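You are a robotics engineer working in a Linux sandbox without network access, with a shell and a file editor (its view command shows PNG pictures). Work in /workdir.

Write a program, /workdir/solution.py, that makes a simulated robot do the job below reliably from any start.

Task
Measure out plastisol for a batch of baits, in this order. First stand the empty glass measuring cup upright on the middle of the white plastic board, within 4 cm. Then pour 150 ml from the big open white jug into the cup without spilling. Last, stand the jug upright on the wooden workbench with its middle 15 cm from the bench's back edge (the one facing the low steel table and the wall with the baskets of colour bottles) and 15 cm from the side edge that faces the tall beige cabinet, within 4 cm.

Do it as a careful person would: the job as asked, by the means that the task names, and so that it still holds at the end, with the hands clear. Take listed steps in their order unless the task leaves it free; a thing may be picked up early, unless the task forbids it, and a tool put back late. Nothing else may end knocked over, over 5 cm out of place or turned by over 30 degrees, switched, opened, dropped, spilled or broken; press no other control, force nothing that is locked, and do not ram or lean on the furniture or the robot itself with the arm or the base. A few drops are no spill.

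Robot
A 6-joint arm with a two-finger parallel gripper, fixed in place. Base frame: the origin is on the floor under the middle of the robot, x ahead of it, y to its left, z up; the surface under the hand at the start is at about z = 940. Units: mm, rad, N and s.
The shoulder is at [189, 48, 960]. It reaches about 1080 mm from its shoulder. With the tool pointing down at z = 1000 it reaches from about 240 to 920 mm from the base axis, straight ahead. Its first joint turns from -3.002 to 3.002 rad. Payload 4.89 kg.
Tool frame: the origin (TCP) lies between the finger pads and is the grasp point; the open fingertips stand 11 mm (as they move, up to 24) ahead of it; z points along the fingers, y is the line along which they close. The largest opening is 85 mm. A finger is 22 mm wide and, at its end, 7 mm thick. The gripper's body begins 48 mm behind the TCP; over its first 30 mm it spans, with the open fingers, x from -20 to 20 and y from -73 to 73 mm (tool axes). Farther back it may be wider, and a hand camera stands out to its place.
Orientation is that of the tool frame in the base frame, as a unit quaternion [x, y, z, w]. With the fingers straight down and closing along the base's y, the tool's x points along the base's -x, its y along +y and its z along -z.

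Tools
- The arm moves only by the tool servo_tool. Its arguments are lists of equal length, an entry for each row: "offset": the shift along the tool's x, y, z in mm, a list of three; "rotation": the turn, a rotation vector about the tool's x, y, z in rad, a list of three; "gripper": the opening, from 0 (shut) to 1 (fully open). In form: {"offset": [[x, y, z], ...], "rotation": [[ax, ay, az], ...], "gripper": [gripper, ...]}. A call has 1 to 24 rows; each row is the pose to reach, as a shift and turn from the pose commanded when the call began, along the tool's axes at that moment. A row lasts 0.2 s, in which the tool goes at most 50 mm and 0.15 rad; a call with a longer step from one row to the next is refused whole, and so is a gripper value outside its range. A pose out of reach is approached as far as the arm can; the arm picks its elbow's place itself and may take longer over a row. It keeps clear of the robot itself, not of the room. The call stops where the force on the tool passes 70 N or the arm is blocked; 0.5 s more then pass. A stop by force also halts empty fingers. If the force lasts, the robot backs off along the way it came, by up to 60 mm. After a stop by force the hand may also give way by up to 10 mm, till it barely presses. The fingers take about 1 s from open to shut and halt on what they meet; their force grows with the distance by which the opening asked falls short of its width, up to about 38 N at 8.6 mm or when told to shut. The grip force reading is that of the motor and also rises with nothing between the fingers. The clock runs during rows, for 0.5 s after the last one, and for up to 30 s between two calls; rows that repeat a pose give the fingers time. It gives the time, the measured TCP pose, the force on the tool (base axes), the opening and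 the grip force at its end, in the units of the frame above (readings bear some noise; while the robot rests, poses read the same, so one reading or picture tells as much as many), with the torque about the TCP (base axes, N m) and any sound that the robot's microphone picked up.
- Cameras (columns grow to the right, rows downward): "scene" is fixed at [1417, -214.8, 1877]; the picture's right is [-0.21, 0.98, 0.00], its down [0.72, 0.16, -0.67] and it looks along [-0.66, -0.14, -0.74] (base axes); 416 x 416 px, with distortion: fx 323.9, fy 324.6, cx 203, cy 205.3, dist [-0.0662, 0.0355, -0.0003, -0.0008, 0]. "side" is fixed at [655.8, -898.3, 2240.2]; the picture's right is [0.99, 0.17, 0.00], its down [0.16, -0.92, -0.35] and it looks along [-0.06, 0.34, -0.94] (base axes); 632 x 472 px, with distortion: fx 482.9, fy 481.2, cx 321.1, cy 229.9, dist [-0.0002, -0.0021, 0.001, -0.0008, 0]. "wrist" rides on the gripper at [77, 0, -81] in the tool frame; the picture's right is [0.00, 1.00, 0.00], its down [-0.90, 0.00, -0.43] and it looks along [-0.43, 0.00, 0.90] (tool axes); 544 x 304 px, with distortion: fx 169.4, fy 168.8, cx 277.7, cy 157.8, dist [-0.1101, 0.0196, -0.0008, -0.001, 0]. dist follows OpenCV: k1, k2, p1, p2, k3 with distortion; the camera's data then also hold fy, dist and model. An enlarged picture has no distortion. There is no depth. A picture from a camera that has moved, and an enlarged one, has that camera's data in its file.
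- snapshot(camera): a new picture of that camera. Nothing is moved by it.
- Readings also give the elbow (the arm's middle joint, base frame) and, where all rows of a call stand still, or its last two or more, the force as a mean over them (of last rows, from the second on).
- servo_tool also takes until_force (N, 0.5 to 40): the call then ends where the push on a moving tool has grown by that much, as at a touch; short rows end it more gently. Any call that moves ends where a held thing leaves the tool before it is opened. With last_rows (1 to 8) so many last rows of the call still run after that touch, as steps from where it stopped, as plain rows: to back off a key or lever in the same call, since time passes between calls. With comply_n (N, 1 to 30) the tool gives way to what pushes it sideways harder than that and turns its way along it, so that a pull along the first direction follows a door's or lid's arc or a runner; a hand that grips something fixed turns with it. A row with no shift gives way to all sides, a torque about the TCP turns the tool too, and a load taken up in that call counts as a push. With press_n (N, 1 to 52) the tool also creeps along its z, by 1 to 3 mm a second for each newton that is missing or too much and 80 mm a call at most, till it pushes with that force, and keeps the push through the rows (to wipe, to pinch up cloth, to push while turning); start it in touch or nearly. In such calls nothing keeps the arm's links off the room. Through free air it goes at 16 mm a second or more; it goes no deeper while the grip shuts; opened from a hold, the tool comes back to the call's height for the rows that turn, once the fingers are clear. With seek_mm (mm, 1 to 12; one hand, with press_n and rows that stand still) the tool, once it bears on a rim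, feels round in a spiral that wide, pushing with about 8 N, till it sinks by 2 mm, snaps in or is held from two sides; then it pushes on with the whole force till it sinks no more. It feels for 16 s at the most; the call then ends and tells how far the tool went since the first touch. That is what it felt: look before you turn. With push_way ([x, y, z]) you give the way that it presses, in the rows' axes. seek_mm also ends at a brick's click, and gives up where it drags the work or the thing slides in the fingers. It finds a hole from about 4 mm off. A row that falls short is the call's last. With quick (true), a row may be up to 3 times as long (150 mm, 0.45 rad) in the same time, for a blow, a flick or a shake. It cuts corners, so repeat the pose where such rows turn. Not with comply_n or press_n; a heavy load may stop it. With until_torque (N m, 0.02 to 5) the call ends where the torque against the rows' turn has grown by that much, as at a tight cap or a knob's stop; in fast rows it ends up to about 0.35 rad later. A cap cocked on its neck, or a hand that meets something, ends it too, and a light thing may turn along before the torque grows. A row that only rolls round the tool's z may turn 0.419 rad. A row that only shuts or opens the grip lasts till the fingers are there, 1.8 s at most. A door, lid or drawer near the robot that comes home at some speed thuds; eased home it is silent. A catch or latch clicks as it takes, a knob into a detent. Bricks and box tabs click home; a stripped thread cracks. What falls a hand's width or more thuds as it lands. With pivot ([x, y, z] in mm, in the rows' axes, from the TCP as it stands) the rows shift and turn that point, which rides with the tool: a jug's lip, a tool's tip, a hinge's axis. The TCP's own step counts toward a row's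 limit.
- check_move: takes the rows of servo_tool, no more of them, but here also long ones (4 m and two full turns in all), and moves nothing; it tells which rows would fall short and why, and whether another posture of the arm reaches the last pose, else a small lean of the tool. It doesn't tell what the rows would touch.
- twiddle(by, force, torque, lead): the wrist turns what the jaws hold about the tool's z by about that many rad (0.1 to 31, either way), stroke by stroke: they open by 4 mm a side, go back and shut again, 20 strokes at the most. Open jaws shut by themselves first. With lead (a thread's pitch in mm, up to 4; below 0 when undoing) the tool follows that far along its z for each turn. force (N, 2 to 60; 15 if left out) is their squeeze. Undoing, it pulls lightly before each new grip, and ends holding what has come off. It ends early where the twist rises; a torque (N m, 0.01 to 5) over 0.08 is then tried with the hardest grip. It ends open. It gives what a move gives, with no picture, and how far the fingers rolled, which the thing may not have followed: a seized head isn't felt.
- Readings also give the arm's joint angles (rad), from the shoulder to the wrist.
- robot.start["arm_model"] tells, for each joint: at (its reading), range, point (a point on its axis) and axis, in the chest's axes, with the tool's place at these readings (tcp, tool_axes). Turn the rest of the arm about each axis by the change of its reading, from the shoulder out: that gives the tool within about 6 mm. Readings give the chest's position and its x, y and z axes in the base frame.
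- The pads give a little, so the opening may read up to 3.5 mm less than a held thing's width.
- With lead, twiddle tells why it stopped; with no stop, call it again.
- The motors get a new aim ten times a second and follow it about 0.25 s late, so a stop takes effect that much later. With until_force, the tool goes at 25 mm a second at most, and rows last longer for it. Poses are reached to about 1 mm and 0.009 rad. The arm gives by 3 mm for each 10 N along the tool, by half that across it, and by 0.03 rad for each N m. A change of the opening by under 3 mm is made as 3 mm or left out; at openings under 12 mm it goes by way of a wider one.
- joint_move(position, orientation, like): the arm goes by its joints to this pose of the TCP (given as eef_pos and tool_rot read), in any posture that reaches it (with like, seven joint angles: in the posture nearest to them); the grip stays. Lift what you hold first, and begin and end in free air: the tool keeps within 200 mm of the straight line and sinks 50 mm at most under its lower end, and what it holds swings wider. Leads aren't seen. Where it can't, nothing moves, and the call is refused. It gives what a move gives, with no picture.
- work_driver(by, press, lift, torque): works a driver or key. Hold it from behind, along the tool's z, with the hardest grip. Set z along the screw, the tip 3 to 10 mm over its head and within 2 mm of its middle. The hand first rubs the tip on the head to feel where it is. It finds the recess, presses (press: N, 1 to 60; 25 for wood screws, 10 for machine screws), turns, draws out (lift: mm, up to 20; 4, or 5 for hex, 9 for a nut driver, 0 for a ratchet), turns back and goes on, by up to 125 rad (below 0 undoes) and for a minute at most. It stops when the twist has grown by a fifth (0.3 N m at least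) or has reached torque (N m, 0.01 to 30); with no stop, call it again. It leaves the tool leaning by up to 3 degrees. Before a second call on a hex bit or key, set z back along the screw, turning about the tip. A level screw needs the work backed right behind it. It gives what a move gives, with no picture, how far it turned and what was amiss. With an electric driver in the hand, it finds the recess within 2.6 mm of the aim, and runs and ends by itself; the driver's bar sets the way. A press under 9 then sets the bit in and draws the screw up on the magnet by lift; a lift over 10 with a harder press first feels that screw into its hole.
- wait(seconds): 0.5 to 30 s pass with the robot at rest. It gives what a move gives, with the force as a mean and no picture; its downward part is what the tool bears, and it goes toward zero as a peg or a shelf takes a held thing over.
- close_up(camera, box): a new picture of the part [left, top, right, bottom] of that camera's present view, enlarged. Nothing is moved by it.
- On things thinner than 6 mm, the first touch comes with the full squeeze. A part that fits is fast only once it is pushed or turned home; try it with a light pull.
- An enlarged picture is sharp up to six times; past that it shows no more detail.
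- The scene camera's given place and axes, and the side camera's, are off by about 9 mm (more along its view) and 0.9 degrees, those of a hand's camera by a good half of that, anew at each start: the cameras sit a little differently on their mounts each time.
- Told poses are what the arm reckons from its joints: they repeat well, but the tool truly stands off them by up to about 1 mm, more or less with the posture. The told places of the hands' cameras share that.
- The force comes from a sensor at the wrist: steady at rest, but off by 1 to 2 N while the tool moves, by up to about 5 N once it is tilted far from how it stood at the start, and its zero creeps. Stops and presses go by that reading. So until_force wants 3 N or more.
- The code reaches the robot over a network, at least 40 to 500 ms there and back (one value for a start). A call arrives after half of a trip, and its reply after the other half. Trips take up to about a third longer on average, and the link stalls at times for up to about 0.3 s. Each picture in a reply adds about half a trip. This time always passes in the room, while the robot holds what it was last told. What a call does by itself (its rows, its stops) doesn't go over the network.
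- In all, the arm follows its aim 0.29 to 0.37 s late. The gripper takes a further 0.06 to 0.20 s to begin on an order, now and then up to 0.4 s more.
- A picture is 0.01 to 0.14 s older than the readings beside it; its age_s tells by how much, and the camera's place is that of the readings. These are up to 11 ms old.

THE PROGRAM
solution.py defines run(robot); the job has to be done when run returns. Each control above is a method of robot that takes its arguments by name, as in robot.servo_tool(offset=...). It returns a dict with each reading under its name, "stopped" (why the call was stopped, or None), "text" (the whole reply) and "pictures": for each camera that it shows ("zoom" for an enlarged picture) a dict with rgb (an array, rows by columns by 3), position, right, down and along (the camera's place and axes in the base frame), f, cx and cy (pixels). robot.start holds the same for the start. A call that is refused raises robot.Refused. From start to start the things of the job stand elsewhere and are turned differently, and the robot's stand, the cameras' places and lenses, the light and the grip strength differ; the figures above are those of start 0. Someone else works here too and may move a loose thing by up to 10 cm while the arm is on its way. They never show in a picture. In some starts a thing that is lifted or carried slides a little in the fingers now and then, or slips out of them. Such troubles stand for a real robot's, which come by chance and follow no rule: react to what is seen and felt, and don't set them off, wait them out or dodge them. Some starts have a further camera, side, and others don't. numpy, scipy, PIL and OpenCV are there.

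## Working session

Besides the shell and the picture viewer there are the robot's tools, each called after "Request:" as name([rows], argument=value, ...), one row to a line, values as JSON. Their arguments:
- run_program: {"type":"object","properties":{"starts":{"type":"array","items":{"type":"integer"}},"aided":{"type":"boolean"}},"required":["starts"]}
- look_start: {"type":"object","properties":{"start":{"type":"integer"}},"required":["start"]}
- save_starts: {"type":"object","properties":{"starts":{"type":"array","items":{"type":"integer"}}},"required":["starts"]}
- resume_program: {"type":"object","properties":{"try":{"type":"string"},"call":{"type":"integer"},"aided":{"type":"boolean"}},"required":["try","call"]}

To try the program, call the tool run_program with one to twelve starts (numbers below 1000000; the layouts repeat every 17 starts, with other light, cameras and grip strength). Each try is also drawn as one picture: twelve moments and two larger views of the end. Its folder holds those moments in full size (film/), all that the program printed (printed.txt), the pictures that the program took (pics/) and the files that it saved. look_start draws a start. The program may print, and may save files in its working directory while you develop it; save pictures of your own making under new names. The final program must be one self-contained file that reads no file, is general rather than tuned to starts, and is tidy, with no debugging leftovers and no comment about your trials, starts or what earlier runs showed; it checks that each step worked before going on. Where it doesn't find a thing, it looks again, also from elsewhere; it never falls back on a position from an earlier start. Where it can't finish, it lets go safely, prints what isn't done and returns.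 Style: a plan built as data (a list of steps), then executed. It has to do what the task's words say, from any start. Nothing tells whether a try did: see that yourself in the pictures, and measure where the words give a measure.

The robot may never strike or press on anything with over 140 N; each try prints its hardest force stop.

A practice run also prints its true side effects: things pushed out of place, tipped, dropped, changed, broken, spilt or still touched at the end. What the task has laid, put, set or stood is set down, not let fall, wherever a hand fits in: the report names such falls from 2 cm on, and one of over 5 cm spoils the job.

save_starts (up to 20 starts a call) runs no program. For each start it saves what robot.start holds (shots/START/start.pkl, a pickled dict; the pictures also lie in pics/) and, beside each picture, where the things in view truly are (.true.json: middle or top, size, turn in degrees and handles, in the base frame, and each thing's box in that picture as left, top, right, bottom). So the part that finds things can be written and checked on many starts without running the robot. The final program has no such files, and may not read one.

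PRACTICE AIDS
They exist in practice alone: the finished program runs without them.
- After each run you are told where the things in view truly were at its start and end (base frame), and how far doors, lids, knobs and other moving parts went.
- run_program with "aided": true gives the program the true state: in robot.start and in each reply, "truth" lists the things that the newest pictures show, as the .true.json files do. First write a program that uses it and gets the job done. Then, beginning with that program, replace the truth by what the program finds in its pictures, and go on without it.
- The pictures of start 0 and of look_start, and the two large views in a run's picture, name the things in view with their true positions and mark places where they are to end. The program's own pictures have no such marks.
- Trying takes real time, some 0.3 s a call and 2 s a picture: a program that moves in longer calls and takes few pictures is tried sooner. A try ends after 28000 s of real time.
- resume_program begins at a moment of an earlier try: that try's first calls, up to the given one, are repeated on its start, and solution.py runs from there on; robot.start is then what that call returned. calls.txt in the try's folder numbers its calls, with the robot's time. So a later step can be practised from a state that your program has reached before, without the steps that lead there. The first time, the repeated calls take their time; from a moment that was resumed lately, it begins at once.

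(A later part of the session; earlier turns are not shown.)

```bash
cd /workdir && ls && cat mk.sh && wc -l src/* && cat src/10_geometry.py src/20_arm.py src/30_hand.py
```

```text
dev
mk.sh
mont.py
pics
runs
shots
solution.py
src
start0
tab.py
v
#!/bin/bash
cd /workdir; cat src/*.py dev/stub.py > dev/sl.py
if [ -z "$1" ]; then cat src/*.py > solution.py; else cat dev/sl.py dev/$1.py > solution.py; fi
  108 src/10_geometry.py
  202 src/20_arm.py
  103 src/30_hand.py
   94 src/35_things.py
   75 src/40_views.py
  212 src/50_finding.py
  169 src/60_gauge.py
  397 src/70_job.py
  114 src/80_pour.py
   81 src/90_plan.py
 1555 total
"""Measures out plastisol: the cup onto the board, 150 ml from the jug into it, the jug to its place.

The hand camera finds the things. The fixed camera and the wrist's force sensor meter the pour.
The steps are listed in PLAN, at the end of the file.
"""
import time
from collections import Counter, namedtuple
from itertools import combinations, product

import cv2
import numpy as np
from scipy import ndimage, optimize
from scipy.spatial.transform import Rotation

X, Y, Z = np.eye(3)
DEG = np.pi / 180


class Trouble(Exception):
    """A step did not work."""


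# ---------------------------------------------------------------- poses (4 x 4, mm)

def unit(v):
    v = np.asarray(v, float)
    return v / np.linalg.norm(v, axis=-1, keepdims=True)


def heading(angle):
    return np.stack([np.cos(angle), np.sin(angle), np.zeros_like(angle, float)], -1)


def bearing(v):
    return np.arctan2(v[1], v[0])


def wrap(angle):
    return (angle + np.pi) % (2 * np.pi) - np.pi


def pose(position=(0, 0, 0), axes=np.eye(3)):
    T = np.eye(4)
    T[:3, :3], T[:3, 3] = axes, position
    return T


def turn(axis, angle):
    return pose(axes=Rotation.from_rotvec(unit(axis) * angle).as_matrix())


def facing(position, z, x_hint):
    """The pose with this z axis whose x axis is nearest to the hint."""
    z = unit(z)
    x = unit(x_hint - z * np.dot(x_hint, z))
    return pose(position, np.column_stack([x, np.cross(z, x), z]))


def standing(position, yaw):
    return pose(position) @ turn(Z, yaw)


def inverse(T):
    return pose(-T[:3, :3].T @ T[:3, 3], T[:3, :3].T)


def apply(T, points):
    return np.asarray(points, float) @ T[:3, :3].T + T[:3, 3]


def rotvec(T):
    return Rotation.from_matrix(T[:3, :3]).as_rotvec()


def twist(shift, vector):
    return pose(shift, Rotation.from_rotvec(vector).as_matrix())


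def yaw_of(T):
    return np.arctan2(T[1, 0], T[0, 0])


def tilt_of(T):
    return np.arccos(np.clip(T[2, 2], -1, 1))


def gap(A, B):
    """Distance and angle between two poses."""
    D = inverse(A) @ B
    return np.linalg.norm(D[:3, 3]), np.linalg.norm(rotvec(D))


def farness(A, B):
    return np.dot(gap(A, B), [1, 150])


def partway(A, B, share):
    D = inverse(A) @ B
    return A @ twist(D[:3, 3] * share, rotvec(D) * share)


def line(A, B, mm, rad):
    """Poses from A (left out) straight to B, no farther apart than mm and rad."""
    distance, angle = gap(A, B)
    count = max(1, int(np.ceil(max(distance / mm, angle / rad))))
    return [partway(A, B, k / count) for k in range(1, count + 1)]


# ---------------------------------------------------------------- the arm

SHOULDER = np.array([60.0, 0.0, 960.0])
UPPER_ARM, FOREARM, WRIST_OFFSET, WRIST_LINK, HAND_LENGTH = 425.0, 392.0, 134.0, 100.0, 242.0
JOINT_LOW = np.array([-2.0, -0.9, 0.12, -1.10, -2.55, -2.98])
JOINT_HIGH = np.array([0.5, 1.7, 2.6, 4.70, 2.55, 2.98])
FULL_OPENING = 85.0
CAMERA_ON_TOOL = facing([77, 0, -81], [-0.43, 0, 0.903], X)


def arm_points(q):
    """Sideways axis, elbow, first wrist joint and tool pose for joint angles (..., 6)."""
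    q = np.asarray(q, float)
    out, side = heading(q[..., 0]), heading(q[..., 0] + np.pi / 2)

    def lean(angle):
        return np.sin(angle)[..., None] * out + np.cos(angle)[..., None] * Z

    pitch = q[..., 1] + q[..., 2] - q[..., 3]
    elbow = SHOULDER + UPPER_ARM * lean(q[..., 1])
    wrist = elbow + FOREARM * lean(q[..., 1] + q[..., 2])
    link = lean(pitch + np.pi / 2)
    z = np.cos(q[..., 4:5]) * side - np.sin(q[..., 4:5]) * lean(pitch)
    x = -np.cos(q[..., 5:6]) * link - np.sin(q[..., 5:6]) * np.cross(z, link)
    tool = np.zeros(q.shape[:-1] + (4, 4))
    tcp = wrist + WRIST_OFFSET * side + WRIST_LINK * link + HAND_LENGTH * z
    tool[..., :3, :] = np.stack([x, np.cross(z, x), z, tcp], -1)
    tool[..., 3, 3] = 1
    return side, elbow, wrist, tool


def tool_pose(q):
    return arm_points(q)[3]


def joints_for(tool, flip):
    """Joint angles for tool poses (..., 4, 4) with the wrist bent either way; NaN out of reach."""
    tool = np.asarray(tool)
    x, z = tool[..., :3, 0], tool[..., :3, 2]
    centre = tool[..., :3, 3] - HAND_LENGTH * z - SHOULDER
    with np.errstate(invalid="ignore", divide="ignore"):
        base = (np.arctan2(centre[..., 1], centre[..., 0])
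                - np.arcsin(WRIST_OFFSET / np.hypot(centre[..., 0], centre[..., 1])))
        out, side = heading(base), heading(base + np.pi / 2)
        bend = flip * np.arccos(np.clip((z * side).sum(-1), -1, 1))
        link = np.cross(z, side) / np.sin(bend)[..., None]
        pitch = np.arctan2(-link[..., 2], (link * out).sum(-1))
        wrist = centre - WRIST_LINK * link
        ahead, up = (wrist * out).sum(-1), wrist[..., 2]
        elbow = np.arccos((ahead ** 2 + up ** 2 - UPPER_ARM ** 2 - FOREARM ** 2)
                          / (2 * UPPER_ARM * FOREARM))
        shoulder = (np.arctan2(ahead, up)
                    - np.arctan2(FOREARM * np.sin(elbow), UPPER_ARM + FOREARM * np.cos(elbow)))
        nod = wrap(shoulder + elbow - pitch - 1.8) + 1.8
        roll = np.arctan2((np.cross(x, link) * z).sum(-1), -(link * x).sum(-1))
    return np.stack([base, shoulder, elbow, nod, bend, roll], -1)


def hand_balls(opening):
    """The gripper and its camera as balls (x, y, z, radius) in the tool frame."""
    half = opening / 2
    finger = [(0, half + 4, 8, 12), (0, half + 10, -15, 16), (0, 35 + half / 2, -48, 22),
              (0, 40, -78, 26)]
    body = [(0, 0, -90, 42), (0, 0, -130, 45), (77, 0, -92, 32), (45, 0, -120, 26),
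            (-40, 0, -103, 26), (0, 0, -185, 46), (0, 0, -242, 60)]
    return np.array(finger + [(x, -y, z, r) for x, y, z, r in finger] + body, float)


def between(a, b, count):
    return a[:, None] + (b - a)[:, None] * np.linspace(0, 1, count)[:, None]


def box_distance(points, low, high):
    outside = np.maximum(np.subtract(low, points), points - np.asarray(high))
    return np.linalg.norm(np.maximum(outside, 0), axis=-1) + np.minimum(outside.max(-1), 0)


def segment_distance(points, a, b):
    a, way = a[:, None], (b - a)[:, None]
    share = np.clip(((points - a) * way).sum(-1) / (way * way).sum(-1), 0, 1)
    return np.linalg.norm(points - a - share[..., None] * way, axis=-1)


class Space:
    """Tells how much room the arm has, and finds ways for it.

    boxes: (low, high) corners; posts: (x, y, radius, top); load: balls in the tool frame.
    """

    def __init__(self, boxes, posts, opening, load=()):
        self.boxes, self.posts = boxes, posts
        self.balls = np.vstack([np.reshape(load, (-1, 4)), hand_balls(opening)])

    def room(self, q):
        """The least free distance (mm) in each of these postures; below 0 where one is barred."""
        q = np.atleast_2d(q)
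        reachable = np.isfinite(q).all(1)
        q = np.nan_to_num(q)
        side, elbow, wrist, tool = arm_points(q)
        upper = (SHOULDER + 138 * side, elbow + 138 * side)
        forearm = between(elbow, wrist, 9)
        hand = np.einsum("nij,kj->nki", tool[:, :3, :3], self.balls[:, :3]) + tool[:, None, :3, 3]
        points = np.concatenate([between(*upper, 7), forearm,
                                 between(wrist, wrist + WRIST_OFFSET * side, 3), hand], 1)
        radii = np.r_[80, [60] * 5, 80, 68, [48] * 8, 62, 48, 62, self.balls[:, 3]]
        free = [box_distance(points, *box) - radii for box in self.boxes]
        for x, y, radius, top in self.posts:
            aside = np.hypot(points[..., 0] - x, points[..., 1] - y) - radius
            free.append(np.hypot(np.maximum(aside, 0), np.maximum(points[..., 2] - top, 0)) - radii)
        # The robot's own mast, head, stand and links.
        mast = ([-163, -97, 0], [-163, -97, 1500])
        head = ([-110, -118, 1490], [-40, -22, 1540])
        stand = ([-170, -200, 0], [170, 170, 830])
        outer, outer_radii = hand[:, :-2], self.balls[:-2, 3]
        free += [box_distance(forearm, *mast) - 170,
                 box_distance(forearm, *head) - [97, 97, 97, 100, 112, 120, 120, 120, 120],
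                 box_distance(hand, *mast) - 125 - self.balls[:, 3],
                 box_distance(hand, *head) - 60 - self.balls[:, 3],
                 box_distance(hand, *stand) - self.balls[:, 3],
                 box_distance(hand, SHOULDER - 200 * Z, SHOULDER) - 100 - self.balls[:, 3],
                 segment_distance(outer, elbow, wrist) - 72 - outer_radii,
                 segment_distance(hand, *upper) - 90 - self.balls[:, 3],
                 300 * (q - JOINT_LOW), 300 * (JOINT_HIGH - q)]
        return np.where(reachable, np.concatenate(free, 1).min(1), -999.0)

    def way(self, start, goal, margin=20.0, seed=0):
        """Postures that lead from start to goal by straight joint moves, or None."""
        ends = np.array([start, goal])
        slack = np.minimum(self.room(ends) - 2, margin)

        def clear(a, b):
            q = np.linspace(a, b, 2 + int(np.abs(b - a).max() / 0.04))
            near = np.abs(q[:, None] - ends).max(-1)
            return (self.room(q) >= np.minimum((slack + 25 * near).min(1), margin)).all()

        if clear(start, goal):
            return [goal]
        rng = np.random.default_rng(seed)
        trees = [[[start]], [[goal]]]
        for attempt in range(2500):
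            spread = 0.25 + attempt / 600
            via = (start + (goal - start) * rng.uniform(0, 1, 6)
                   + rng.normal(0, spread, 6) * [0.5, 0.5, 0.7, 1, 1, 1])
            if self.room(via)[0] < margin:
                continue
            joined = []
            for tree in trees:
                nearest = sorted(tree, key=lambda path: np.abs(path[-1] - via).sum())[:3]
                branch = next((path for path in nearest if clear(path[-1], via)), None)
                if branch:
                    tree.append(branch + [via])
                    joined.append(branch)
            if len(joined) == 2:
                path, short = joined[0] + [via] + joined[1][::-1], []
                while len(path) > 1:
                    far = next((k for k in range(len(path) - 1, 1, -1) if clear(path[0], path[k])), 1)
                    path = path[far:]
                    short.append(path[0])
                return short
        return None

    def allows(self, poses, flip, margin=5.0):
        """Whether the arm can run through these tool poses."""
        q = joints_for(np.array(poses), flip)
        return bool((self.room(q) >= margin).all() and (np.abs(np.diff(q, axis=0)) < 0.6).all())

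    def route(self, start, goal, flip, pivot=(0, 0, 0), rise=0.0, margin=15.0, detours=300):
        """Tool poses for a short carry, at most rise higher, turning about the vertical through the pivot."""
        slack = np.minimum(self.room(joints_for(np.array([start, goal]), flip)) - 2, margin)
        if slack.min() < -15:
            return None
        spin = wrap(np.arctan2(goal[1, 1], goal[0, 1]) - np.arctan2(start[1, 1], start[0, 1]))
        rest = rotvec(inverse(start) @ turn(Z, -spin) @ goal)
        ends = np.array([np.r_[apply(start, pivot), 0], np.r_[apply(goal, pivot), 1]])
        rng = np.random.default_rng(0)
        options = []
        for k in range(detours + 1):
            vias = ends[0] + (ends[1] - ends[0]) * np.sort(rng.uniform(0, 1, (2, 1)), 0)
            vias[:, :2] += rng.normal(0, min(15 + 0.7 * k, 100), (2, 2))
            vias[:, 2] += rng.uniform(0, rise)
            vias[:, 3] = np.sort(rng.uniform(-0.3, 1.3, 2).clip(0, 1))
            nodes = np.vstack([ends[0], vias, ends[1]]) if k else ends
            legs = np.diff(nodes, axis=0)
            lengths = np.linalg.norm(legs[:, :3], axis=1)
            for angle in (spin, spin - 2 * np.pi * np.sign(spin)):
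                rows = np.maximum(lengths / 12, legs[:, 3] * np.hypot(angle, np.linalg.norm(rest)) / 0.04)
                options.append((lengths.sum() + 40 * abs(angle), angle, nodes, rows))
        for _, angle, nodes, rows in sorted(options, key=lambda option: option[0]):
            path = np.vstack([np.linspace(a, b, int(n) + 2)[1:]
                              for a, b, n in zip(nodes, nodes[1:], rows)])
            poses = np.tile(np.eye(4), (len(path), 1, 1))
            poses[:, :3, 3] = path[:, :3]
            poses[:, :3, :3] = (Rotation.from_rotvec(path[:, 3:] * angle * Z).as_matrix()
                                @ start[:3, :3] @ Rotation.from_rotvec(path[:, 3:] * rest).as_matrix())
            poses = poses @ pose(np.negative(pivot))
            count = 0.4 * np.arange(len(path))
            needed = np.minimum(np.minimum(slack[0] + count, slack[1] + count[::-1]), margin)
            if self.allows(poses, flip, needed):
                return list(poses)
        return None


class Hand:
    """The robot's controls, in terms of tool poses in the base frame."""

    def __init__(self, robot):
        self.robot, self.readings = robot, robot.start
        self.gripper = self.last_open = min(1.0, self.opening / FULL_OPENING)

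    @property
    def tool(self):
        return pose(self.readings["eef_pos"], Rotation.from_quat(self.readings["tool_rot"]).as_matrix())

    @property
    def joints(self):
        return np.delete(self.readings["joint angles"], 2)

    @property
    def opening(self):
        return self.readings["opening"]

    @property
    def time(self):
        return self.readings["time"]

    def follow(self, poses, touch=None):
        """Runs through the poses. With touch (N) it ends at a touch and tells whether it did."""
        options = {"until_force": touch} if touch else {}
        hitches = 0
        while poses:
            rows = [inverse(self.tool) @ P for P in poses[:24]]
            self.readings = self.robot.servo_tool(offset=[row[:3, 3].tolist() for row in rows],
                                                  rotation=[rotvec(row).tolist() for row in rows],
                                                  gripper=[self.gripper] * len(rows), **options)
            stop = self.readings["stopped"]
            if stop and touch and "force" in stop:
                return True
            if stop:
                raise Trouble(stop)
            passed = len(rows)
            if "out of reach" in self.readings["text"]:
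                # Where the wrist is stretched, a row may fall just short, which ends the call.
                miss, passed = min((farness(self.tool, P), k + 1) for k, P in enumerate(poses[:24]))
                hitches += 1
                if miss > 14 or hitches > 2:
                    raise Trouble("a pose was out of reach")
            poses = poses[passed:]
        return False

    def move(self, goal, mm=25, rad=0.08, touch=None):
        return self.follow(line(self.tool, goal, mm, rad), touch)

    def sweep(self, poses, flips, pace=1.0):
        """Runs along closely spaced poses in as few rows as the arm can follow."""
        poses = [self.tool] + list(poses)
        q = joints_for(np.array(poses[1:]), flips)
        joint_steps = np.r_[0, np.abs(np.diff(q, axis=0)).max(1)]
        steps = np.array([gap(A, B) for A, B in zip(poses, poses[1:])])
        effort = np.r_[0, np.cumsum(np.c_[steps / [42, 0.135], joint_steps / 0.25].max(1))] / pace
        stops = np.linspace(0, effort[-1], 2 + int(effort[-1]))[1:]
        rows = []
        for at in np.interp(stops, effort, np.arange(len(poses))):
            k = min(int(at), len(poses) - 2)
            rows.append(partway(poses[k], poses[k + 1], at - k))
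        self.follow(rows)

    def grip(self, opening):
        self.gripper = opening / FULL_OPENING
        self.last_open = self.gripper or self.last_open
        self.follow([self.tool] * 2)

    def reopen(self):
        self.grip(self.last_open * FULL_OPENING)

    def weigh(self, seconds=0.5):
        """The downward force on the resting tool."""
        self.readings = self.robot.wait(seconds=seconds)
        return -self.readings["mean force"][2]

    def travel(self, goal, space):
        """Goes to a tool pose by joint moves, round whatever is in the way."""
        target = joints_for(goal, 1)
        way = space.way(self.joints, target) if space.room(target)[0] > -10 else None
        if way is None:
            raise Trouble("the arm finds no free way")
        for posture in way:
            legs = 1 + int(np.abs(posture - self.joints).max() / 0.9)
            for q in np.linspace(self.joints, posture, legs + 1)[1:]:
                self.go_to_posture(q)

    def go_to_posture(self, q):
        """Turns all joints evenly; by servo rows where the robot's own joint move declines."""
        goal = tool_pose(q)
        try:
            self.readings = self.robot.joint_move(
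                position=goal[:3, 3].tolist(),
                orientation=Rotation.from_matrix(goal[:3, :3]).as_quat().tolist(),
                like=np.insert(q, 2, 0).tolist())
        except self.robot.Refused:
            postures = np.linspace(self.joints, q, 21)[1:]
            self.sweep(tool_pose(postures), np.sign(postures[:, 4]), pace=0.7)
        if self.readings["stopped"]:
            raise Trouble(self.readings["stopped"])
```

```bash
cd /workdir && cat src/35_things.py src/60_gauge.py src/80_pour.py
```

```text
# ---------------------------------------------------------------- the things
# A thing's frame lies in the middle of its foot, with z up and its handle towards -x.

CUP_HEIGHT, CUP_RIM_HEIGHT, CUP_RIM, CUP_FLOOR = 116.0, 108.0, 53.5, 5.0
CUP_MIDDLE = -8 * X
JUG_HEIGHT, JUG_RADIUS, JUG_NECK = 288.0, 74.5, 19.0
JUG_PROFILE = np.array([(0, 66), (8, 74.5), (175, 74.5), (200, 71), (221, 58), (250, 31),
                        (262, 19), (288, 19)])
BOARD_SIZE, BOARD_FIELD, BOARD_THICKNESS = np.array([400.0, 225.0]), np.array([290.0, 220.0]), 11.0


def ring(radius, height, count):
    return radius * heading(np.linspace(-np.pi, np.pi, count, endpoint=False)) + height * Z


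CUP_BALLS = np.array([(0, 0, 58, 60), (3, 0, 100, 62), (-72, 0, 55, 20), (-70, 0, 90, 22)], float)
JUG_BALLS = np.vstack([np.c_[ring(55, 20, 12), [22] * 12],
                       [(0, 0, z, 78) for z in (78, 115, 150, 178)], (-15, 0, 245, 45)])
JUG_SKIN = np.vstack([ring(np.interp(z, *JUG_PROFILE.T), z, 24) for z in np.linspace(176, 288, 15)])
HAND_SKIN = np.vstack([ring(40, z, 24) for z in range(-100, -230, -10)]
                      + [(-55, y, z) for y in (-17, 17) for z in (-84, -122)])


def load_of(balls, hold):
    """A held thing's balls in the tool frame. A hold is the tool's pose in the thing's frame."""
    return np.c_[apply(inverse(hold), balls[:, :3]), balls[:, 3]]


def back(distance):
    return pose(-distance * Z)


def raised(T, height):
    return pose(height * Z) @ T


def about(point, axis, angle):
    return pose(point) @ turn(axis, angle) @ pose(-np.asarray(point, float))


def rim_hold(angle, camera):
    """One finger deep inside the cup and one outside, at this angle from the spout."""
    out = heading(angle)
    down = unit(-Z - 0.09 * out)
    return facing(47 * out + CUP_HEIGHT * Z + 40 * down, down, camera * np.cross(out, Z))


def neck_hold(lean, camera):
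    """The fingers on both sides of the jug's neck, clear of the handle."""
    return facing((JUG_HEIGHT + 6 * abs(lean)) * Z - 10 * lean * X, lean * X - Z, camera * X)


# Holds come in groups, the best first.
RIM_HOLDS = [[rim_hold(side * angle * DEG, camera) for side in (-1, 1) for camera in (1, -1)]
             for angle in (133, 95, 60)]
NECK_HOLDS = [[neck_hold(lean, camera) for lean in (0, 0.3, -0.3) for camera in (1, -1)]]

# Fingers from above along the handle, deep in its recess. Tilted, the jug's neck bears on the knuckles.
HANDLE_LEAN = 14 * DEG
HANDLE_HOLD = facing([-53, 0, 215], -Z - np.tan(HANDLE_LEAN) * X, -X) @ back(24)
HANDLE_ENTRY = pose([-7, 0, 2]) @ HANDLE_HOLD


def sagged(angle, drop=0.0):
    """The handle hold once the level jug has slid down in the fingers, turning about its neck."""
    return about([-JUG_NECK, 0, JUG_HEIGHT], Y, angle) @ HANDLE_HOLD @ back(drop)


def rocked(jug, angle):
    """The jug tipped forward on the edge of its foot."""
    return jug @ about([66, 0, 8], Y, angle)


def swinging(place, tilts):
    """Tool poses that tilt the jug about a fixed TCP, so that only the wrist's bend goes through 0."""
    away = np.asarray(place) - SHOULDER
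    poses = []
    for tilt in tilts:
        axes = (turn(Y, tilt) @ HANDLE_HOLD)[:3, :3]
        aside = (WRIST_OFFSET - HAND_LENGTH * axes[0, 2]) / np.hypot(away[0], away[1])
        base = np.arctan2(away[1], away[0]) - np.arcsin(min(aside, 1))
        poses.append(standing(place, base - np.pi / 2) @ pose(axes=axes))
    return poses


def pouring(cup, azimuth, tilt, roll, hold):
    """The tool pose that has the jug's lip over the cup, as low as the hand and the jug allow."""
    lip = apply(cup, CUP_HEIGHT * Z) - 4 * heading(azimuth)
    jug = standing(lip, azimuth) @ turn(Y, tilt) @ pose([1 - JUG_NECK, 0, -JUG_HEIGHT]) @ turn(Z, roll)
    x, y, z = apply(inverse(cup), np.vstack([apply(jug, JUG_SKIN), apply(jug @ hold, HAND_SKIN)])).T
    beside = np.minimum(np.hypot(x, y) - 60, np.hypot(x - np.clip(x, -80, 55), y) - 14)
    return raised(jug, np.max(CUP_HEIGHT + 9 - z - np.maximum(beside, 0))) @ hold


# ---------------------------------------------------------------- reading the level in the cup

def inner_radius(level):
    return 40.8 + 0.085 * level


def millilitres(level):
    low, high = inner_radius(0), inner_radius(level)
    return np.pi * level * (low * low + low * high + high * high) / 3000


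def outline_fits(view, cup, reach):
    """How well the cup's outline fits a slanting view, for each shift in pixels within reach (mm)."""
    foot, pixel = cup[:3, 3], view.pixel(cup[:3, 3])
    front = bearing(view.eye - foot)
    angles = front + np.linspace(-110, 110, 80) * DEG
    heights = np.linspace(10, 95, 22)[:, None]
    curves = [(rim_radius(angles - yaw_of(cup)) + side)[:, None] * heading(angles) + CUP_RIM_HEIGHT * Z
              for side in (2.3, -1.2)]
    curves += [(inner_radius(heights) + 3.2) * heading(front + side * np.pi / 2) + heights * Z
               for side in (-1, 1)]
    curves += [42.5 * heading(front + np.linspace(-75, 75, 40) * DEG)]
    slopes = np.stack(np.gradient(view.shade(GREY, 0.8 / pixel))[::-1], -1) / pixel
    slopes /= np.sqrt((slopes ** 2).sum(-1, keepdims=True) + 0.08 ** 2)
    reach = int(reach / pixel)
    slopes = np.pad(np.float32(slopes), [(reach, reach), (reach, reach), (0, 0)])
    fit = 0
    for curve, weight in zip(curves, (1, 1, 0.6, 0.6, 1)):
        pixels = view.project(foot + curve).clip(0, [view.width - 1, view.height - 1])
        normals = unit(np.gradient(view.project(foot + curve), axis=0)[:, ::-1] * [1, -1])
        fit += weight * np.abs(sum(slopes[v:v + 2 * reach + 1, u:u + 2 * reach + 1] @ np.float32(normal)
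                                   for (u, v), normal in zip(np.int32(pixels.round()), normals))) / len(curve)
    return fit


class Gauge:
    """Reads how much is in the cup, by comparing pictures of the fixed camera with one of it empty.

    The near and the far wall are unrolled, so that the liquid's foot and its top become level lines.
    """

    STEP = 0.25
    LEVELS = np.arange(-14, 62, STEP)

    def __init__(self, view, cup):
        fits = outline_fits(view, cup, 45)
        offset = np.array(np.unravel_index(np.argmax(fits), fits.shape))[::-1] - len(fits) // 2
        floor = apply(cup, CUP_FLOOR * Z)
        angles = bearing(view.eye - floor) + np.linspace(-56, 56, 96) * DEG + np.array([0, np.pi])[:, None, None]
        levels = self.LEVELS[:, None, None]
        pixels = view.project(floor + inner_radius(levels) * heading(angles) + levels * Z) + offset
        self.pixels = np.moveaxis(pixels, -1, 0)[::-1]
        slope = np.arcsin(unit(view.eye - floor)[2])
        self.blur = 0.55 / np.cos(slope) / self.STEP
        # What is seen through the glass seems lower than it is.
        self.refraction = 3 * (np.tan(slope + 0.08) - np.tan(np.arcsin(np.sin(slope + 0.08) / 1.5)))
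        self.foot_odds = -((self.LEVELS + self.refraction - 0.8) * np.cos(slope) / 1.8) ** 2
        self.start_from(view)

    def start_from(self, view):
        self.empty, self.feet = self.walls(view), [0 * self.LEVELS]

    def walls(self, view):
        """Brightness and blue-green tint by wall (near, far), level and direction."""
        return np.array([ndimage.map_coordinates(view.shade(mix, 0.7), self.pixels, order=1, mode="nearest")
                         for mix in (GREY, (-2, 1, 1))])

    def steps(self, walls):
        """The step in brightness and tint at each level, in each eighth of each wall."""
        parts = walls.reshape(walls.shape[:3] + (8, -1)).mean(-1)
        return 2.5 * self.blur * ndimage.gaussian_filter1d(parts, self.blur, 2, order=1)

    def above(self, profile, height):
        return np.interp(self.LEVELS + height, self.LEVELS, profile)

    def lines(self, steps):
        """How clearly a level or slightly slanting line runs across a wall, at each level."""
        parts = np.log1p(np.minimum(steps, 0.15) / 0.012).T
        return np.max([np.mean([self.above(part, rise) for part, rise in zip(parts, np.linspace(-slant, slant, 8))], 0)
                       for slant in self.blur * self.STEP * np.arange(-2, 3)], 0)

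    def read(self, view):
        """How wet the cup looks (0 to 1), amounts in ml and how well each of them fits the picture."""
        walls = self.walls(view)
        changes = self.steps(walls - self.empty)
        near, far = map(self.lines, np.minimum(*np.linalg.norm([self.steps(walls), changes], axis=1)))
        changed = np.linalg.norm(ndimage.uniform_filter(walls - self.empty, (1, 1, 5, 7)), axis=0)
        near_wet, far_wet = np.clip(changed / 0.04 - 0.5, 0, 1).mean(-1)
        wetness = near_wet[(self.LEVELS > 2) & (self.LEVELS < 35)].mean()
        if wetness > 0.5:
            self.feet.append(self.lines(np.maximum(changes[1, 0], 0)))
        foot = self.LEVELS[np.argmax(self.foot_odds + np.mean(self.feet, 0))]
        # The top is the lowest strong line on the near wall; above it, the far wall is as it was.
        near = np.where(self.LEVELS > foot + 1.5 + 0.7 * self.blur, near, np.median(near))
        crossed = np.maximum.accumulate(near)
        far_wet = ndimage.uniform_filter1d(far_wet, 12)
        ending = 0.5 * far + 1.5 * (self.above(far_wet, -2) - self.above(far_wet, 2.5))
        ending = np.max([self.above(ending, rise) for rise in np.linspace(0, self.refraction + 1, 9)], 0)
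        fits = near + ending - 0.7 * np.maximum(self.above(crossed, -3.5), np.median(near) + 0.3)
        return wetness, millilitres(self.LEVELS - foot), fits


class Flow:
    """Many guesses at the amount in the cup and the flow, weeded out by pictures and weighings."""

    COUNT = 20000
    FADING_TIME = 4.2
    NEWTONS_PER_ML = 0.0101

    def __init__(self, amount):
        self.random = np.random.default_rng(0)
        self.amounts, self.weighed = np.full((2, self.COUNT), float(amount))
        self.rates = np.zeros(self.COUNT)

    @property
    def amount(self):
        return np.median(self.amounts)

    @property
    def rate(self):
        return np.median(self.rates)

    def some(self, share):
        return self.random.random(self.COUNT) < share

    def scatter(self, size):
        return self.random.normal(0, size, self.COUNT)

    def may_start(self, chance):
        gushes = self.some(chance) * self.random.uniform(8, 65, self.COUNT)
        self.rates = np.where(self.rates > 0, self.rates, gushes)

    def steepen(self):
        self.rates += (self.rates > 0) * self.random.uniform(0, 14, self.COUNT)
        self.may_start(0.4)

    def run(self, seconds):
        seconds = max(seconds, 0.01)
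        self.may_start(0.02 * seconds)
        fading = np.exp(self.scatter(0.17 * np.sqrt(seconds)) - seconds / self.FADING_TIME)
        self.amounts += self.rates * (1 + fading) / 2 * (seconds + self.scatter(0.08))
        self.rates *= fading * ~self.some(seconds * np.where(self.rates < 5, 0.3, 0.02))

    def stop(self):
        self.amounts += self.rates * self.scatter(0.25)
        self.rates *= 0

    def seconds_until(self, amount):
        share = (amount - self.amounts) / (self.FADING_TIME * self.rates + 0.01)
        return -self.FADING_TIME * np.log(max(1 - np.median(share), 0.01))

    def keep(self, odds):
        kept = np.searchsorted(np.cumsum(odds) / odds.sum(), (np.arange(self.COUNT) + 0.5) / self.COUNT)
        self.amounts, self.rates, self.weighed = self.amounts[kept], self.rates[kept], self.weighed[kept]

    def see(self, wetness, amounts, fits):
        doubt = (self.amounts > 25) * self.some(0.03) * self.scatter(18)
        self.amounts, self.weighed = self.amounts + doubt, self.weighed + doubt
        odds = np.exp(3 * fits)
        odds = 0.03 + np.interp(self.amounts, amounts, odds / odds[amounts > 0].mean())
        self.keep(np.where(self.amounts > 4, odds * np.interp(wetness, [0.2, 0.8], [0.05, 1]),
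                           np.interp(wetness, [0.6, 1.0], [1, 0.2])))

    def weigh(self, loss, noise):
        misses = (self.NEWTONS_PER_ML * (self.amounts - self.weighed) - loss) / noise
        self.keep((1 + misses ** 2 / 5) ** -3)
        self.weighed = self.amounts.copy()


# ---------------------------------------------------------------- pouring

class Pour:
    """Tilts the jug over the cup, and follows the amount by turns with the camera and the force sensor."""

    STEP, BACK, STEEPEST = 1.1 * DEG, 7 * DEG, 128 * DEG
    LAG = 0.55

    def __init__(self, job):
        self.job, self.hand = job, job.hand
        self.azimuth, self.roll = pouring_line(job)
        self.tilt = np.clip(112.5 - 2 * job.jug_weight, 94, 101) * DEG
        self.hand.move(self.tilted(0), mm=22, rad=0.07)
        began = self.hand.time
        self.weight = [self.hand.weigh() for _ in range(2)][-1]
        self.weighing_time = (self.hand.time - began) / 2
        self.trip = max(self.weighing_time - 1, 0.04)
        self.picture_time = 1.5 * self.trip + 0.03
        self.view = self.picture()
        self.gauge, self.flow = Gauge(self.view, job.cup), Flow(job.amount)
        self.weighings = 2
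        # The moment that the flow's guesses stand for, and the one at which the next call will arrive.
        self.then = self.now = self.hand.time + self.trip + self.picture_time

    def tilted(self, change):
        return pouring(self.job.cup, self.azimuth, self.tilt + change, self.roll, self.job.hold)

    def picture(self):
        return self.job.eyes.close_up("scene", apply(self.job.cup, 50 * Z), 108)

    def advance(self, moment):
        self.flow.run(moment - self.then)
        self.then = max(moment, self.then)

    def pause(self, seconds):
        time.sleep(max(seconds, 0))
        self.now += max(seconds, 0)

    def look(self):
        self.view = self.picture()
        self.advance(self.now - self.view.picture["age_s"])
        self.flow.see(*self.gauge.read(self.view))
        self.now += self.picture_time

    def weigh(self):
        before, self.weight = self.weight, self.hand.weigh()
        self.advance(self.hand.time - 0.4)
        self.flow.weigh(before - self.weight, 0.05 if self.weighings else 0.35)
        self.weighings += 1
        self.now = self.hand.time + self.trip

    def steepen(self):
        if self.tilt > self.STEEPEST:
            raise Trouble("too little runs out of the jug")
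        if self.flow.amounts.mean() < 1:
            self.gauge.start_from(self.view)
        self.tilt += self.STEP
        self.hand.follow([self.tilted(0)])
        self.advance(self.hand.time - 0.85 + self.LAG)
        self.flow.steepen()
        self.weighings, self.now = 0, self.hand.time + self.trip

    def stream(self):
        """Keeps the stream running, and tilts back just before the amount is reached."""
        while True:
            left = self.then + self.flow.seconds_until(TARGET_ML) - self.now - self.LAG
            running = self.flow.rate > 2.5
            if left < max(self.picture_time, 0.3) + 0.1 or not running and self.flow.amount > TARGET_ML - 60:
                break
            if left > 3.5 and self.flow.rate < 14 and self.weighings >= (1 if running else 2):
                self.steepen()
            elif left > self.weighing_time + self.picture_time + 0.5:
                self.weigh()
            else:
                self.pause(0.3 - self.picture_time)
            self.look()
        self.pause(left if running else 0)
        self.advance(self.now + self.LAG)
        self.settle([])

    def dip(self):
        """Lets a splash more out."""
        rows = int(np.clip((TARGET_ML - self.flow.amount) / 7, 2, 7))
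        self.tilt += self.STEP
        self.flow.may_start(0.45)
        self.flow.run(0.2 * rows)
        self.settle([self.tilted(-share * self.BACK) for share in (0.7, 0.4, 0.2)] + [self.tilted(0)] * rows)

    def settle(self, poses):
        """Runs through the poses, tilts back so that the stream breaks off, and reads the amount."""
        self.hand.follow(poses + [self.tilted(-self.BACK)])
        self.flow.stop()
        self.hand.weigh(1.5)
        self.flow.see(*self.gauge.read(self.picture()))


def pour(job):
    """Pours the amount, and ends with the jug level over the cup again."""
    sight = sight_from_afar(job)
    if sight.max() + job.cup_sight.max() - (sight + job.cup_sight).max() > 0.55:
        job.cup_sight = None
        raise Trouble("the cup has been moved")
    over, pouring_now = job.hand.tool, Pour(job)
    try:
        pouring_now.stream()
        while pouring_now.flow.amount < TARGET_ML - 11 and pouring_now.tilt < Pour.STEEPEST:
            pouring_now.dip()
    finally:
        job.amount = pouring_now.flow.amount
        job.poured = job.amount > TARGET_ML - 20
    job.hand.move(over, mm=22, rad=0.1)
    check_hold(job)
```

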